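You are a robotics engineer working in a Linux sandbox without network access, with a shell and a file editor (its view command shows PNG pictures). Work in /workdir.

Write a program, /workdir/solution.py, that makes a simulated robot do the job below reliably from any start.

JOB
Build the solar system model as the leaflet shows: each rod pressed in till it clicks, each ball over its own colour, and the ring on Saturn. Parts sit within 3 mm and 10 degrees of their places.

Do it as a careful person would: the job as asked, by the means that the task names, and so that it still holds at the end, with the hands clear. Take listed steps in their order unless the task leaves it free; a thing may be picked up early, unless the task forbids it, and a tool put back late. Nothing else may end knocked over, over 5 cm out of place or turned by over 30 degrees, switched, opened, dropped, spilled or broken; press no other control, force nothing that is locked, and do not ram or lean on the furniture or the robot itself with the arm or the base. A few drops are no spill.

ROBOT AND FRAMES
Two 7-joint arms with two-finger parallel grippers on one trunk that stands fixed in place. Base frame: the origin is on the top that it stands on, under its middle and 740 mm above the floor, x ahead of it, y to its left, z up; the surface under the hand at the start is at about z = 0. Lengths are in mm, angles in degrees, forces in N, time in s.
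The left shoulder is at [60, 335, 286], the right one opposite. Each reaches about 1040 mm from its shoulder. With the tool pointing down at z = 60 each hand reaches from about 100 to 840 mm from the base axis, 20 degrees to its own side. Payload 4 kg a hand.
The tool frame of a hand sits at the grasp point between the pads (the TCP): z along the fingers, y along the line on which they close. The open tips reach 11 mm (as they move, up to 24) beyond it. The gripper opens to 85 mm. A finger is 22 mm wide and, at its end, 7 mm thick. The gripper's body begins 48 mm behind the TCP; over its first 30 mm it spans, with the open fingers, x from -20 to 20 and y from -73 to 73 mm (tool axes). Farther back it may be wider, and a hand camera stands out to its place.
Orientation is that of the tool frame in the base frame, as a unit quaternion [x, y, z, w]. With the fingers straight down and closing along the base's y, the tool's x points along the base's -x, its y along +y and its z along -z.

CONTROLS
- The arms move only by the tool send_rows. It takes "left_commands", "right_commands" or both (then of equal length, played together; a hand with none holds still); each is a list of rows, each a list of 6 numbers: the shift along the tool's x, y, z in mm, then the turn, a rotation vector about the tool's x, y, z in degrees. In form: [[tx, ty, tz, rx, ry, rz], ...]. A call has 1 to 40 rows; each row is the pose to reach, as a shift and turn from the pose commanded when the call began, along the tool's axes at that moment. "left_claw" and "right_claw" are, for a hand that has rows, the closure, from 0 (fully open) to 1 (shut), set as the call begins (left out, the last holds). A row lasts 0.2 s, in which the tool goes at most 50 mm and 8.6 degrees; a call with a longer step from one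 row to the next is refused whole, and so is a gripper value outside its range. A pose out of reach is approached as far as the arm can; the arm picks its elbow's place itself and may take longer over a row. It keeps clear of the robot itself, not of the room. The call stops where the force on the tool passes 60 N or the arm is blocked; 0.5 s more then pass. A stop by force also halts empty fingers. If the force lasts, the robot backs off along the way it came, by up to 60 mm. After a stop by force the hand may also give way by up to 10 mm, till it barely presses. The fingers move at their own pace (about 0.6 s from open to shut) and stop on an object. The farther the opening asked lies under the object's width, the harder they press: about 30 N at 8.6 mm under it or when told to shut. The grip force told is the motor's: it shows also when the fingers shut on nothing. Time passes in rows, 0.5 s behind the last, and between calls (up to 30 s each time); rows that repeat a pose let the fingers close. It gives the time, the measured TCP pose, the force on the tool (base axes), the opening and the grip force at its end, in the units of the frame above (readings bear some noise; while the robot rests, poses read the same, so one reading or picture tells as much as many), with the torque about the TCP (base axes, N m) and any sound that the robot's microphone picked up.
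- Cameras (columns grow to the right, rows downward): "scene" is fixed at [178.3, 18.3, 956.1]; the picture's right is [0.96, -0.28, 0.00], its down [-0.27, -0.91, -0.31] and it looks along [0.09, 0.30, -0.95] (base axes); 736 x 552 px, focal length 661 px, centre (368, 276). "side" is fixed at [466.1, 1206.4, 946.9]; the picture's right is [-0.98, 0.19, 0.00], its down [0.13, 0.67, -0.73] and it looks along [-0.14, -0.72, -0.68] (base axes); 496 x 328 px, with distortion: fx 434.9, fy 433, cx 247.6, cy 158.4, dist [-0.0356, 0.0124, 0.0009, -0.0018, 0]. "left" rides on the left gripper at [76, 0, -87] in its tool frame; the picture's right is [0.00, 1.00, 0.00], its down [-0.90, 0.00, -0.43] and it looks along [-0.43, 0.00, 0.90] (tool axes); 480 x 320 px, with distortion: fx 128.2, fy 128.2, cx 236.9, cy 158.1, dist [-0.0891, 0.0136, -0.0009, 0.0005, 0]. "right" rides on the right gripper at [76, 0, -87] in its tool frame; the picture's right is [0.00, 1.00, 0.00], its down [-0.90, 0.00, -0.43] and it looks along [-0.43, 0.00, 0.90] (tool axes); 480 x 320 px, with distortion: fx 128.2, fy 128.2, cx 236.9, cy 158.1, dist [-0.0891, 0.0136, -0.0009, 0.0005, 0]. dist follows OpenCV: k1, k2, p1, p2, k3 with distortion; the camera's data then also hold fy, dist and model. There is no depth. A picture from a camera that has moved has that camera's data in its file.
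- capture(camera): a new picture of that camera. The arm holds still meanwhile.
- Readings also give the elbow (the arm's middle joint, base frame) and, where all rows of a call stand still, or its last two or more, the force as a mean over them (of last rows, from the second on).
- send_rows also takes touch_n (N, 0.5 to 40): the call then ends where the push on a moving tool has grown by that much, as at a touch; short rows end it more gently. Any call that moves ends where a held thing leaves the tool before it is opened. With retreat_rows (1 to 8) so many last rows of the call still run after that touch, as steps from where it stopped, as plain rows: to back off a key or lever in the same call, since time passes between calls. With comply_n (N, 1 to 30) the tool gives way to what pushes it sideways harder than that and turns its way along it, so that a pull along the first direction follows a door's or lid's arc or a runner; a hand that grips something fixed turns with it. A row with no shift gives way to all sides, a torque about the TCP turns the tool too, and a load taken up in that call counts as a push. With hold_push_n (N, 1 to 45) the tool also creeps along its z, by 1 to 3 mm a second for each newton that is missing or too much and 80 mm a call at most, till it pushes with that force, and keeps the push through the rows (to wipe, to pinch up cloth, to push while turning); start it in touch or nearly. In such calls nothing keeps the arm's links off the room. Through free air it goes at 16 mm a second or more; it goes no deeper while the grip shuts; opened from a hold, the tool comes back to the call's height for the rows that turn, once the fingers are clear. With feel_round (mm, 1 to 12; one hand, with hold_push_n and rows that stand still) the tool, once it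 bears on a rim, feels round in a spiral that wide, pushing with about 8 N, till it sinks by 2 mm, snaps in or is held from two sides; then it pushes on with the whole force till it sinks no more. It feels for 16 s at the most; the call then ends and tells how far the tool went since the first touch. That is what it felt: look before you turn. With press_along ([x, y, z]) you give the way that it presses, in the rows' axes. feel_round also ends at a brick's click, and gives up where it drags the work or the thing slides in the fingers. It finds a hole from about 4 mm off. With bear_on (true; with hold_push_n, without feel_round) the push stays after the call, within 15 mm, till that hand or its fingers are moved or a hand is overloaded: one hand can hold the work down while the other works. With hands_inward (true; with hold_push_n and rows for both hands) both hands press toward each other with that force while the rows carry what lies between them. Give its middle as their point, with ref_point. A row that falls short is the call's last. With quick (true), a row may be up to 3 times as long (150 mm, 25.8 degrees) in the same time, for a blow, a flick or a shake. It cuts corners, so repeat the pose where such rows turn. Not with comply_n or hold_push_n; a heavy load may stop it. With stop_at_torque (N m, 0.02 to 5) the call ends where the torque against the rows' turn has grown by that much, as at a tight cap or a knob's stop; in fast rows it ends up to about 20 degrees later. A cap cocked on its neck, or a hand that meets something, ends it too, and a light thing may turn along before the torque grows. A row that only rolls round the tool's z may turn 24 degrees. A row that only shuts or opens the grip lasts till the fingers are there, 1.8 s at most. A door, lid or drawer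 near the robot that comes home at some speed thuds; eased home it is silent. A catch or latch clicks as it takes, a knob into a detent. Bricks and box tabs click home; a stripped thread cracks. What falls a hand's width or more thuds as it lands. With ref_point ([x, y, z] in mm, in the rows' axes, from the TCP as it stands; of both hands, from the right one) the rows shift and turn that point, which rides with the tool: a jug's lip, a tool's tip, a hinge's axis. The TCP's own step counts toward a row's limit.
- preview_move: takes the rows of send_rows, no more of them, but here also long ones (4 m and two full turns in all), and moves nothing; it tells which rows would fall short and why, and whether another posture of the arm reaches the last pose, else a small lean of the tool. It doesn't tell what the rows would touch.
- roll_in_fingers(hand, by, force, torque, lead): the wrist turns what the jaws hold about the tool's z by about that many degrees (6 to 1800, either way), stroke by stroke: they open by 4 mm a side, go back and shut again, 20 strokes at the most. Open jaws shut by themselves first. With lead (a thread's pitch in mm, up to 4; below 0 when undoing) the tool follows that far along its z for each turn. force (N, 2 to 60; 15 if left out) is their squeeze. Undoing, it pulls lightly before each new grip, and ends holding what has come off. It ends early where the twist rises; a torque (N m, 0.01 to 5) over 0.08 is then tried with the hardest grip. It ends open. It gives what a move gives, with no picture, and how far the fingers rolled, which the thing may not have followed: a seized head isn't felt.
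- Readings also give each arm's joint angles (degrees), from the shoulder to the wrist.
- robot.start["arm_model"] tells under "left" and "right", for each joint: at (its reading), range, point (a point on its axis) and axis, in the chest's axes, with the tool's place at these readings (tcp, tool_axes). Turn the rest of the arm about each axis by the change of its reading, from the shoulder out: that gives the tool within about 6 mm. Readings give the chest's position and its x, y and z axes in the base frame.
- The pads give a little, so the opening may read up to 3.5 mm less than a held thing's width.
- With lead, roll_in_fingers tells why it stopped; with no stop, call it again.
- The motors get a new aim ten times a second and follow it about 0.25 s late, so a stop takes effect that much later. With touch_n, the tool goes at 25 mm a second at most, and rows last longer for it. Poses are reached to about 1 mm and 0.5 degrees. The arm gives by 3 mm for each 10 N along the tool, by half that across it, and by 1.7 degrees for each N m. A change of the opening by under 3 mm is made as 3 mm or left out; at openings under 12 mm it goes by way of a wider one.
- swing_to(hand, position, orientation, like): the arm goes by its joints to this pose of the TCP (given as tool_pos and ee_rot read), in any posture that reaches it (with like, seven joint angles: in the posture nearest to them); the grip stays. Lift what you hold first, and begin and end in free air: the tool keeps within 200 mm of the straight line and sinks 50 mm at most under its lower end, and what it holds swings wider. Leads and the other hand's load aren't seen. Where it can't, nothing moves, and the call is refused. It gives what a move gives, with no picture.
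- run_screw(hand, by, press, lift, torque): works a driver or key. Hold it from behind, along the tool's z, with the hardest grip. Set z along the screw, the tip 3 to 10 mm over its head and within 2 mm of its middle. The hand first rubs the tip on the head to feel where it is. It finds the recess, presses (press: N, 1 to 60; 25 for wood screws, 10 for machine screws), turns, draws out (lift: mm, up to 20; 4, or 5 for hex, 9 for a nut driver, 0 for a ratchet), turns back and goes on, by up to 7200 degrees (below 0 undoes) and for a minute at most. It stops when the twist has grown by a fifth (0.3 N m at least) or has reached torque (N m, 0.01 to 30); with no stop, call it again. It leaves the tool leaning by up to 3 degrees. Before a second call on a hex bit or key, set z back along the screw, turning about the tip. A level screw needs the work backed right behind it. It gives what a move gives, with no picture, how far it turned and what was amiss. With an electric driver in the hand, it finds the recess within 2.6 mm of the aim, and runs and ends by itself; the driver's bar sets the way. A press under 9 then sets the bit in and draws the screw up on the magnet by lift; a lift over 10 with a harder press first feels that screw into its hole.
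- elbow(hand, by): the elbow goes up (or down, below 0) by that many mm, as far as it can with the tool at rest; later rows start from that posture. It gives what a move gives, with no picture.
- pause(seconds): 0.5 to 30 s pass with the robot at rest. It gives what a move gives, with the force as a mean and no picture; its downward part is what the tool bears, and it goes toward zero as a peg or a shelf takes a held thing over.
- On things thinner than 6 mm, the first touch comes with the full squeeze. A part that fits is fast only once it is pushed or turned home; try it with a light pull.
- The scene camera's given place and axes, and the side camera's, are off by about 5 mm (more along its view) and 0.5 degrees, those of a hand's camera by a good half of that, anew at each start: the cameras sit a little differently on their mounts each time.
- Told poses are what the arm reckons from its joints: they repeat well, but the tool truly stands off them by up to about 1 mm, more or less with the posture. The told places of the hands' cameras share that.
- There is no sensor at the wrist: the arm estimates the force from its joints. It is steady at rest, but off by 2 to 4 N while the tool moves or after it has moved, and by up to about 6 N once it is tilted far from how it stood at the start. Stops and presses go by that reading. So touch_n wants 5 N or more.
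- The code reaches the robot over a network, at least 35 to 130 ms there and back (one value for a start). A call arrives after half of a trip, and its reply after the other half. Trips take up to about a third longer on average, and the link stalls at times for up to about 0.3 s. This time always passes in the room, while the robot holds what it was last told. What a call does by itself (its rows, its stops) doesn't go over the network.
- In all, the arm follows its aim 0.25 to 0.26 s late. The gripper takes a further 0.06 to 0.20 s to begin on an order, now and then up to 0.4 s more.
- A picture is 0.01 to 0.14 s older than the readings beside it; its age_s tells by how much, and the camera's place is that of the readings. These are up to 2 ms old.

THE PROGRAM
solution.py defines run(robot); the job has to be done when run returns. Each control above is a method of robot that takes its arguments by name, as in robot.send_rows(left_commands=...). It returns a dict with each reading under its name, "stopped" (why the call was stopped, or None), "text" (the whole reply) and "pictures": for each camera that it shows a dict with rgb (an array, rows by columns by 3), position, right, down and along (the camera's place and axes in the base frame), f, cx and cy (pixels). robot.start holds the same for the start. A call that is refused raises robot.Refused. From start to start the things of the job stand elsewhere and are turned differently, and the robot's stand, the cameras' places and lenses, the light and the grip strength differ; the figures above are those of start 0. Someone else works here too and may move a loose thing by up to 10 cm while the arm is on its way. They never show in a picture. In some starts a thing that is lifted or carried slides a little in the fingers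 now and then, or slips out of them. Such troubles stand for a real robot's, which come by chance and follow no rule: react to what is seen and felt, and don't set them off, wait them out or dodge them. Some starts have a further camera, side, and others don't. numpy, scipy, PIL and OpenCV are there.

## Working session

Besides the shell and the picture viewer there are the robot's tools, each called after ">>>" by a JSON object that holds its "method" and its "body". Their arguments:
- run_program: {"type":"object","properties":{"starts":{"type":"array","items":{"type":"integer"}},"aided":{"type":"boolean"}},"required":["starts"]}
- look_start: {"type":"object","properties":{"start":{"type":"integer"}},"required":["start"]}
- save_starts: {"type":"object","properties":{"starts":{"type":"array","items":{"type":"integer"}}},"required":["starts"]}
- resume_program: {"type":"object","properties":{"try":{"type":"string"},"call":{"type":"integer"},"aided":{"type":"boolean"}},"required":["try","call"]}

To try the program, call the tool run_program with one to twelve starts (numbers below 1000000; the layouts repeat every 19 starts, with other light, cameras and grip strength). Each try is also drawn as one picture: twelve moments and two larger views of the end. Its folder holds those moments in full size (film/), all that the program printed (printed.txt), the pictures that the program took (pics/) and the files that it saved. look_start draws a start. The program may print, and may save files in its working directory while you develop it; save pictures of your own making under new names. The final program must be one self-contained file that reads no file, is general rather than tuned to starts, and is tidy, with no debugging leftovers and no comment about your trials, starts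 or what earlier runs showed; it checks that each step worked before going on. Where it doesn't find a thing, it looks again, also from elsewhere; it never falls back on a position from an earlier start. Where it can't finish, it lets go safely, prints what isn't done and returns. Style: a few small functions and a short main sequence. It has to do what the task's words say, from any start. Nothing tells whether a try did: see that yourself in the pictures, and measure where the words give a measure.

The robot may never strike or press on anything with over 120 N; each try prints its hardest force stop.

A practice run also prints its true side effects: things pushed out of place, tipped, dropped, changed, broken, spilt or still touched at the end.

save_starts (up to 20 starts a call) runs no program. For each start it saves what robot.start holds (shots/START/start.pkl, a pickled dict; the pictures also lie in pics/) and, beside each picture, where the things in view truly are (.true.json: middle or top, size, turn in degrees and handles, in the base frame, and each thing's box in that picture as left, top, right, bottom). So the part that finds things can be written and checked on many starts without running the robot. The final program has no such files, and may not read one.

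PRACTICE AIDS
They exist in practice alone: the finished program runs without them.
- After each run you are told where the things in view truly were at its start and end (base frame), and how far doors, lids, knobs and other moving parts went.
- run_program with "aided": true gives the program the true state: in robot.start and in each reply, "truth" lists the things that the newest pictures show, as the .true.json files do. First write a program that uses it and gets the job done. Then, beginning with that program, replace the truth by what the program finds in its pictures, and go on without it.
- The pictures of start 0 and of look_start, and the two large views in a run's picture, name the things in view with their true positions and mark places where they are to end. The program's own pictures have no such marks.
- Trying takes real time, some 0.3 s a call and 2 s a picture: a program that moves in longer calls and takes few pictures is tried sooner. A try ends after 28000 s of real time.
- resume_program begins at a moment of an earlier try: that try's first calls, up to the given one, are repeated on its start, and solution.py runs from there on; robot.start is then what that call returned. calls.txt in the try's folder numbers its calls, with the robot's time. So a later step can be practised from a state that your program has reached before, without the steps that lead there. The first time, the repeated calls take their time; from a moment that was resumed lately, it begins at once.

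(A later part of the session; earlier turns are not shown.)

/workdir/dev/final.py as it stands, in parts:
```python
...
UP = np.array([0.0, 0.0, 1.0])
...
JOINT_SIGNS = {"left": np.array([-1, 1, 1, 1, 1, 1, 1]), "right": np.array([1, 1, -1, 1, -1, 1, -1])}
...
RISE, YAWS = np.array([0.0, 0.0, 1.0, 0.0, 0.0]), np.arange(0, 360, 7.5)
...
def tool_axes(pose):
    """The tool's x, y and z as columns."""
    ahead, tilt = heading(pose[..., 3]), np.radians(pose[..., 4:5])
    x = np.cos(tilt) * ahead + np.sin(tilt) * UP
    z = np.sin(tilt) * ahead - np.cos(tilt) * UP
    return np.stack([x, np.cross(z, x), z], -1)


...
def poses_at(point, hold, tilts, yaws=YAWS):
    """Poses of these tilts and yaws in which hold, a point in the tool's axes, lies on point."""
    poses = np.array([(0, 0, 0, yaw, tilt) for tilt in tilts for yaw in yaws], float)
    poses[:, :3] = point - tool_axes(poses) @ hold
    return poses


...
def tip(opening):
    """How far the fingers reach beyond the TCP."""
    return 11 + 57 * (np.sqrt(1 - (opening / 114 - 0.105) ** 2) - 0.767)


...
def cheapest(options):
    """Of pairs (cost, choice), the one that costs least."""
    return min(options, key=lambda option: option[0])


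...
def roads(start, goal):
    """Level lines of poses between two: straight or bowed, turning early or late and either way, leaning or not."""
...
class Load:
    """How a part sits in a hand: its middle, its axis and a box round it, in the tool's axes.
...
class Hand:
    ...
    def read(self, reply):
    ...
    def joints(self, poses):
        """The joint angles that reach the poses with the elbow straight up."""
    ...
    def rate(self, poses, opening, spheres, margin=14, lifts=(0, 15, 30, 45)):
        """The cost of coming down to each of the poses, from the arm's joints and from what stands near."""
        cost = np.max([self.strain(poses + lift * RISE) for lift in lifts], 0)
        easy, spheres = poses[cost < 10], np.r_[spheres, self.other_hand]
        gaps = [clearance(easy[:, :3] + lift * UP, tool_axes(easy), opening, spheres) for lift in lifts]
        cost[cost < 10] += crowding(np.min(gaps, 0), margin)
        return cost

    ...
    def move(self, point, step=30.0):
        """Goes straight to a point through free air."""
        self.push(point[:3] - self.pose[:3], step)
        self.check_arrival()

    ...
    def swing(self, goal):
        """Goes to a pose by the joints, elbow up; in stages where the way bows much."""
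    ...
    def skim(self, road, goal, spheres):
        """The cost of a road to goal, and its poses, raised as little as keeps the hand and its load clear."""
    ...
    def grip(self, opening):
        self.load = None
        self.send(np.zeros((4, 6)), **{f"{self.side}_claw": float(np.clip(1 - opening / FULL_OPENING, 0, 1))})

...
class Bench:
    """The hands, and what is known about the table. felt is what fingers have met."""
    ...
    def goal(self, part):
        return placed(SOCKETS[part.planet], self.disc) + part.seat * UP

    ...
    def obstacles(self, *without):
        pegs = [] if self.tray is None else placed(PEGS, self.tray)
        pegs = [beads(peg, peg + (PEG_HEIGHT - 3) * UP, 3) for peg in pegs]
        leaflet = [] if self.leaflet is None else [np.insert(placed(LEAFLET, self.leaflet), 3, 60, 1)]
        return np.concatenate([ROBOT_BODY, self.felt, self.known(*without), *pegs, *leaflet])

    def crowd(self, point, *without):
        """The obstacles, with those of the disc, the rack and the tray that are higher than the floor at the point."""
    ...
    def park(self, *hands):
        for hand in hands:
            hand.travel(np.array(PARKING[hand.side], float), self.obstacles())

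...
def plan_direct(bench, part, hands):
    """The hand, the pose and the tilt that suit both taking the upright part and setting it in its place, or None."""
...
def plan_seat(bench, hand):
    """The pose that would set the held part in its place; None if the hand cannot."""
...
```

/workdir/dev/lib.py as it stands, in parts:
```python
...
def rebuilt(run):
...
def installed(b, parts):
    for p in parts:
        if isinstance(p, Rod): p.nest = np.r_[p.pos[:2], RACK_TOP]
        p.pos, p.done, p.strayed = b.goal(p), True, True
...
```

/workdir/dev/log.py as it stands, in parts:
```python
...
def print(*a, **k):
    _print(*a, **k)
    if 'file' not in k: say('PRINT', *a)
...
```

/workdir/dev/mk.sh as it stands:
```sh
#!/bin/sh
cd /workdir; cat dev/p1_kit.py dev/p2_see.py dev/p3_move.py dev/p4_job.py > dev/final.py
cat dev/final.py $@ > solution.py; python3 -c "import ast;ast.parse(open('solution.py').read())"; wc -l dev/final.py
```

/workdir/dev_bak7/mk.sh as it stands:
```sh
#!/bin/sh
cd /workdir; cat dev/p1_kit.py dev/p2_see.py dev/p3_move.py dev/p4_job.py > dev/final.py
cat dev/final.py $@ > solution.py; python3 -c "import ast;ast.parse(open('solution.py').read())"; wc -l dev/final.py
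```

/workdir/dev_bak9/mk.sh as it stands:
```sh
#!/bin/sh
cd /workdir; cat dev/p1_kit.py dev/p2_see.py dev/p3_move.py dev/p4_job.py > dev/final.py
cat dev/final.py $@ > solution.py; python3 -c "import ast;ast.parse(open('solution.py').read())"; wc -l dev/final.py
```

View /workdir/tmp/m1.png

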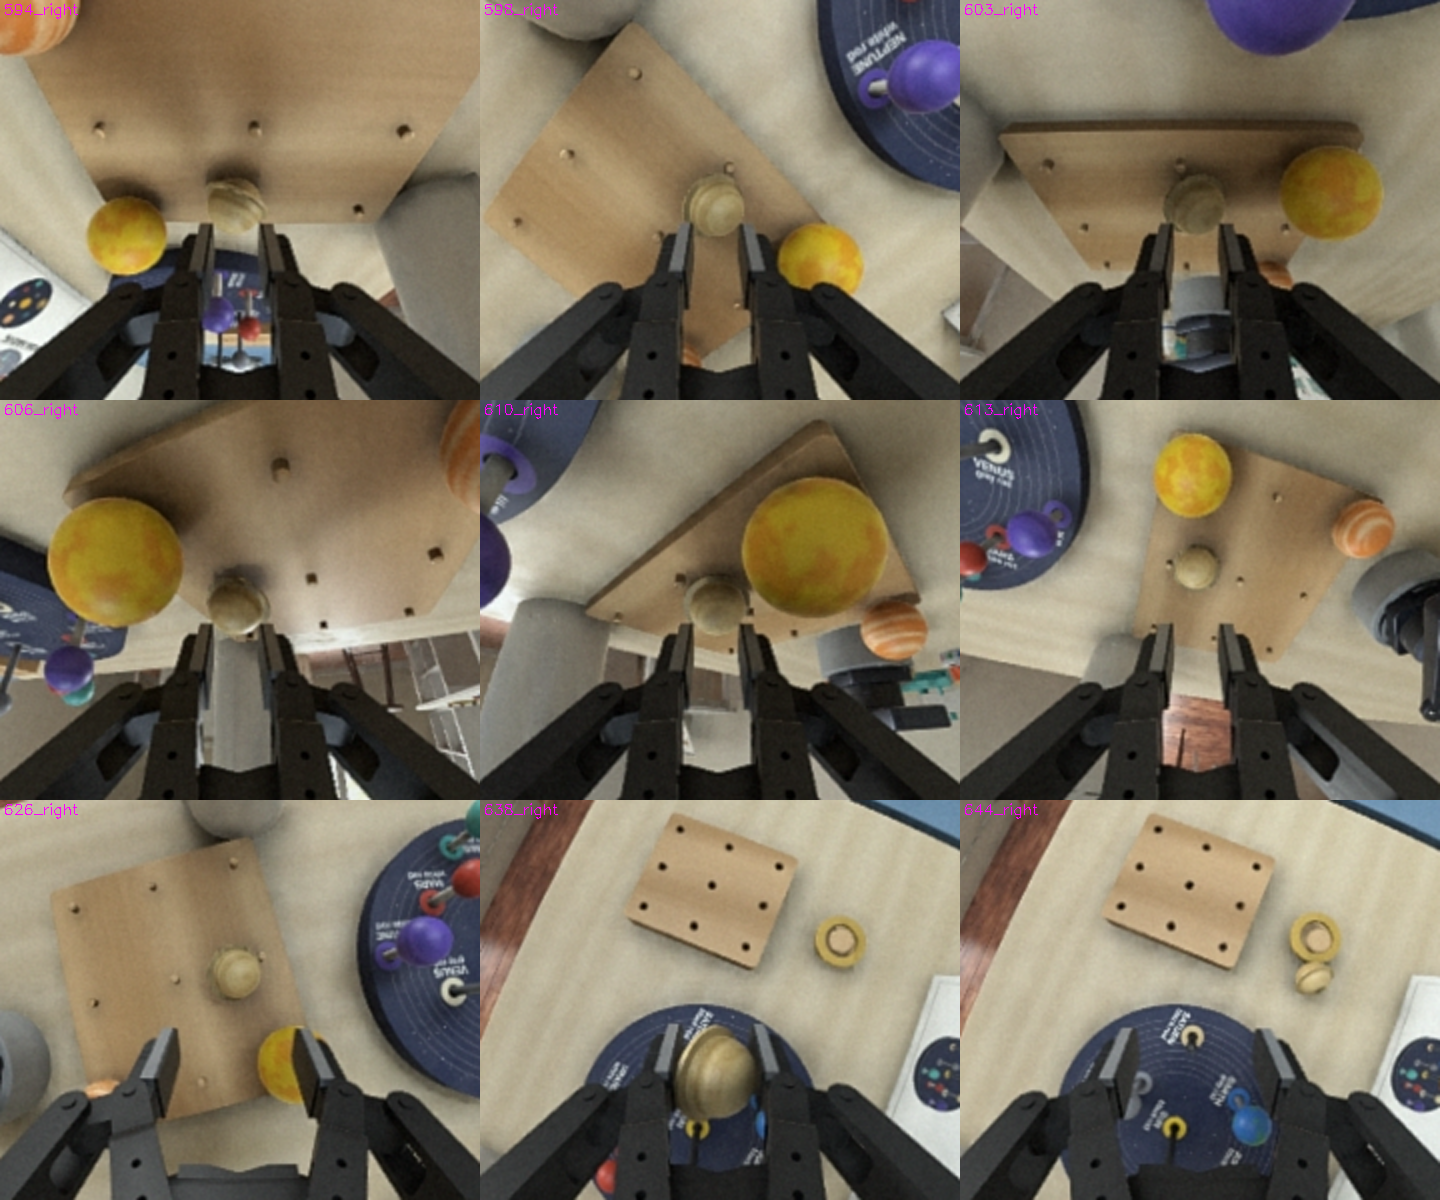

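View /workdir/runs/043_start312/film.png

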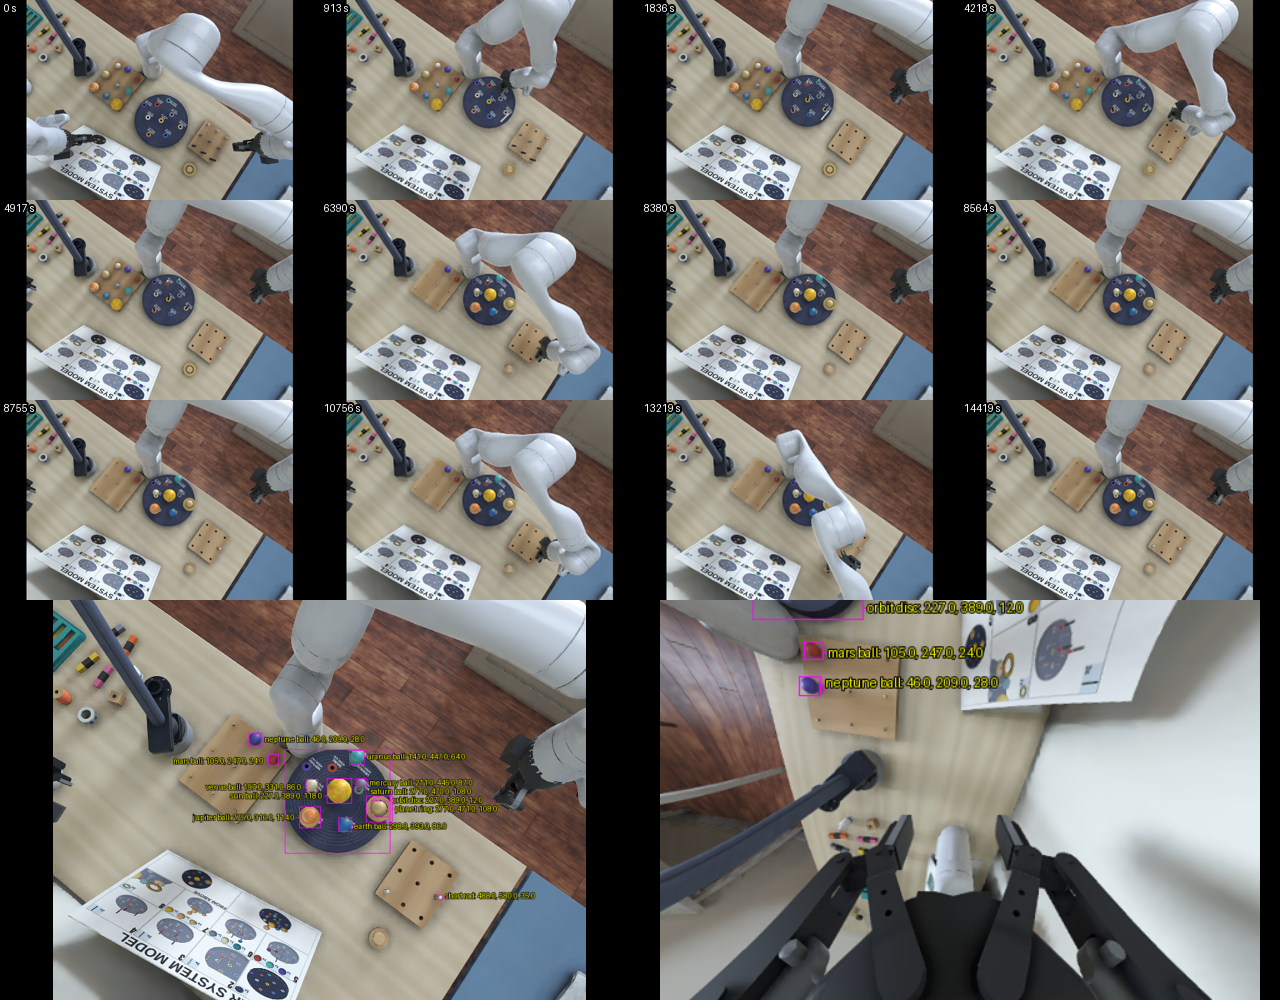

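```bash
cd /workdir && cat > tmp/a.py <<'E'
exec(open('/workdir/dev/lib.py').read())
def setp(h,p): h.pose=np.array(p,float); h.pos=h.pose[:3]; h.axes=h.frame=tool_axes(h.pose)
b=rebuilt('043_start311'); installed(b,b.rods); p=b.balls[0]
h,g,t=plan_direct(b,p,list(b.hands.values())); setp(h,g); h.opening=32; h.load=Load(p,h,t); p.pos=None; setp(h,g+30*RISE)
seat=plan_seat(b,h); goal=seat+(p.entry+40)*RISE; sp=b.crowd(np.zeros(3))
cost,road=cheapest(h.skim(r,goal,sp) for r in roads(h.pose,goal)); print(h.pose,goal,cost,len(road))
open('dev/x_t9.py','w').write(f'''
ROAD = np.array({np.r_[[h.pose],road].round(2).tolist()})
def run(robot):
    b = Bench(robot); b.park(*b.hands.values()); h = b.hands['right']
    for size in (4, 20):
        road = ROAD + 25 * RISE
        h.grip(32); h.swing(road[0] + 80 * RISE); h.move(road[0])
        for k in range(1, len(road), size):
            poses = road[k:k + size]
            r = robot.send_rows(right_commands=np.c_[(poses[:, :3] - h.pose[:3]) @ h.frame, Rotation.from_matrix(h.frame.T @ tool_axes(poses)).as_rotvec(degrees=True)].tolist())
            h.pose, h.frame = poses[-1], tool_axes(poses[-1]); h.read(r)
            print(poses[-1].round().astype(int), (h.joints(poses[-1:])[0] * JOINT_SIGNS['right']).round().astype(int), np.int32(r['right_joint angles']), np.int32(r['right_elbow']), r['stopped'])
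        try: h.move(h.pose + 100 * RISE); h.swing(h.pose); b.park(h)
        except Exception as e: print(e); break
''')
b=rebuilt('043_start303'); b.disc=np.array([227,389,24,-142.])
for p in b.rods[:3]+b.balls[:3]:
    r=plan_direct(b,p,list(b.hands.values())); print(p.name,b.goal(p),r and (r[0].side,r[1]))
    if isinstance(p,Rod):
      for h in b.hands.values():
        out=[]
        for tilt in (-45,-38,-32,-25,-15,0,15,25,35):
            poses=poses_at(b.goal(p)+p.foot*UP,[0,0,tip(0)],[tilt]); c=h.rate(poses,0,b.obstacles(p),lifts=[-15,0,20]); out.append(f'{tilt}:{c.min():.1f}@{poses[c.argmin(),3]:.0f}')
        print('   ',h.side,*out)
E
python3 tmp/a.py && sh dev/mk.sh dev/x_t9.py
```

```text
[ 48.7 207.8  69.  135.   30. ] [252.9 281.4 134.   45.   30. ] 2.2375322161494844 36
white rod of neptune [134.1 326.4  38. ] None
    left -45:0.0@352 -38:0.0@0 -32:4.9@352 -25:51.0@352 -15:233.6@352 0:507.8@352 15:288.5@180 25:106.7@180 35:52.9@202
    right -45:0.1@345 -38:0.1@352 -32:2.3@352 -25:14.9@270 -15:10.9@22 0:12.5@248 15:11.1@202 25:17.3@338 35:18.1@345
white rod of uranus [140.8 447.2  38. ] ('left', array([408.8, 593.7,  62.4, 135. , -26. ]))
    left -45:0.0@52 -38:0.0@52 -32:0.0@52 -25:0.0@52 -15:19.0@52 0:368.8@52 15:59.5@262 25:30.1@285 35:37.3@292
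    right -45:0.2@322 -38:0.3@322 -32:5.3@322 -25:14.4@255 -15:10.7@248 0:52.4@82 15:11.0@112 25:28.3@142 35:8.8@142
white rod of mars [147. 389.  38.] ('left', array([451.4, 631.3,  62.1,  60. , -33. ]))
    left -45:0.0@30 -38:0.0@30 -32:0.0@30 -25:5.1@30 -15:110.2@30 0:551.6@30 15:161.2@225 25:55.9@232 35:46.1@262
    right -45:0.1@330 -38:0.1@330 -32:1.8@338 -25:13.5@255 -15:10.3@338 0:52.4@82 15:10.2@158 25:29.9@165 35:11.5@98
neptune ball [134.1 326.4  63.7] None
uranus ball [140.8 447.2  64. ] ('left', array([156. , 200. ,  38.9, 307.5, -20. ]))
mars ball [147.  389.   64.4] None
1616 dev/final.py
```

>>> {"method": "run_program", "body": {"starts": [311], "aided": true}}

```text
start 311: the program ran to its end; ended at 73 s after 29 calls; force stops 0; side effects: none; picture: runs/044_start311/film.png
truly, at the start (base frame, mm): orbit disc middle [332.0, 364.0, 12.0], turned -129.0 degrees; sun ball middle [217.0, 139.0, 39.0], turned -135.0 degrees; mercury ball middle [112.0, 125.0, 23.0], turned -108.0 degrees; venus ball middle [4.0, 182.0, 25.0], turned -141.0 degrees; earth ball middle [166.0, 88.0, 26.0], turned -135.0 degrees; mars ball middle [116.0, 226.0, 24.0], turned -138.0 degrees; jupiter ball middle [115.0, 37.0, 35.0], turned -135.0 degrees; saturn ball middle [55.0, 98.0, 30.0], turned -135.0 degrees; uranus ball middle [157.0, 199.0, 28.0], turned -135.0 degrees; neptune ball middle [46.0, 209.0, 28.0], turned -135.0 degrees; planet ring middle [562.0, 435.0, 17.0], turned 135.0 degrees; long rod middle [460.0, 467.0, 57.0], turned 135.0 degrees; medium rod middle [417.0, 509.0, 46.0], turned 135.0 degrees; medium rod middle [453.0, 544.0, 46.0], turned 135.0 degrees; medium rod middle [488.0, 580.0, 46.0], turned 135.0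 degrees; short rod middle [375.0, 552.0, 35.0], turned 135.0 degrees
truly, at the end (base frame, mm): orbit disc middle [332.0, 364.0, 12.0], turned -129.0 degrees; sun ball middle [217.0, 139.0, 39.0], turned -135.0 degrees; mercury ball middle [112.0, 125.0, 23.0], turned -108.0 degrees; venus ball middle [4.0, 182.0, 25.0], turned -141.0 degrees; earth ball middle [166.0, 88.0, 26.0], turned -135.0 degrees; mars ball middle [116.0, 226.0, 24.0], turned -138.0 degrees; jupiter ball middle [115.0, 37.0, 35.0], turned -135.0 degrees; saturn ball middle [55.0, 98.0, 30.0], turned -135.0 degrees; uranus ball middle [157.0, 199.0, 28.0], turned -135.0 degrees; neptune ball middle [46.0, 209.0, 28.0], turned -135.0 degrees; planet ring middle [562.0, 435.0, 17.0], turned 135.0 degrees; long rod middle [460.0, 467.0, 57.0], turned 135.0 degrees; medium rod middle [417.0, 509.0, 46.0], turned 135.0 degrees; medium rod middle [453.0, 544.0, 46.0], turned 135.0 degrees; medium rod middle [488.0, 580.0, 46.0], turned 135.0 degrees; short rod middle [375.0, 552.0, 35.0], turned 135.0 degrees
[ 79 189  94 120  21] [ 80  35   0 107 -33  25  68] [ 84  34   6 108 -41  26  76] [ 89 -94 633] None
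[108 172 106 105  13] [ 81  33   0 104 -10  31  31] [ 96  33  22 105 -32  34  51] [ 39 -96 635] None
[139 160 106  87   6] [80 35  0 99 -1 40  8] [102  37  33 100 -30  44  33] [ 13 -76 619] None
[164 157 134  72   3] [78 34  0 93  0 50 -7] [102  37  39  95 -28  54  18] [ 10 -74 616] None
[192 165 134  52   2] [ 76  36   0  89   1  52 -25] [102  41  45  91 -32  58   3] [  6 -53 598] None
[221 199 134  45   9] [ 76  38   0  87   6  47 -35] [103  44  48  89 -35  54  -1] [  0 -41 585] None
[234 227  94  45  16] [ 77  42   0  90  15  36 -43] [103  47  45  92 -39  41   0] [ -6 -22 565] None
[241 247 142  45  21] [ 78  38   0  88  19  37 -47] [107  45  50  90 -36  42  -2] [-21 -38 577] None
[253 281 159  45  30] [ 81  39   0  88  33  32 -61] [109  45  49  90 -34  32  -7] [-31 -40 576] None
[192 165 134  52   2] [ 76  36   0  89   1  52 -25] [102  41  45  91 -32  58   3] [  6 -52 597] None
[253 281 159  45  30] [ 81  39   0  88  33  32 -61] [109  45  49  90 -33  32  -7] [-32 -41 577] None
```

```bash
cd /workdir; wc -l dev/p*.py solution.py; cat dev/mk.sh; cat dev/ed.py; ls runs | tail -5
```

```text
   224 dev/p1_kit.py
   248 dev/p2_see.py
   334 dev/p3_move.py
   810 dev/p4_job.py
  1630 solution.py
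  3246 total
#!/bin/sh
cd /workdir; cat dev/p1_kit.py dev/p2_see.py dev/p3_move.py dev/p4_job.py > dev/final.py
cat dev/final.py $@ > solution.py; python3 -c "import ast;ast.parse(open('solution.py').read())"; wc -l dev/final.py
def sub(f, a, b):
    s=open(f).read(); assert s.count(a)==1,(f,a,s.count(a)); open(f,'w').write(s.replace(a,b))
def between(f, a, b, new):
    s=open(f).read(); i=s.index(a); j=s.index(b,i); open(f,'w').write(s[:i]+new+s[j:])
P1,P2,P3,P4=('/workdir/dev/'+n for n in ('p1_kit.py','p2_see.py','p3_move.py','p4_job.py'))
043_start309
043_start310
043_start311
043_start312
044_start311
```

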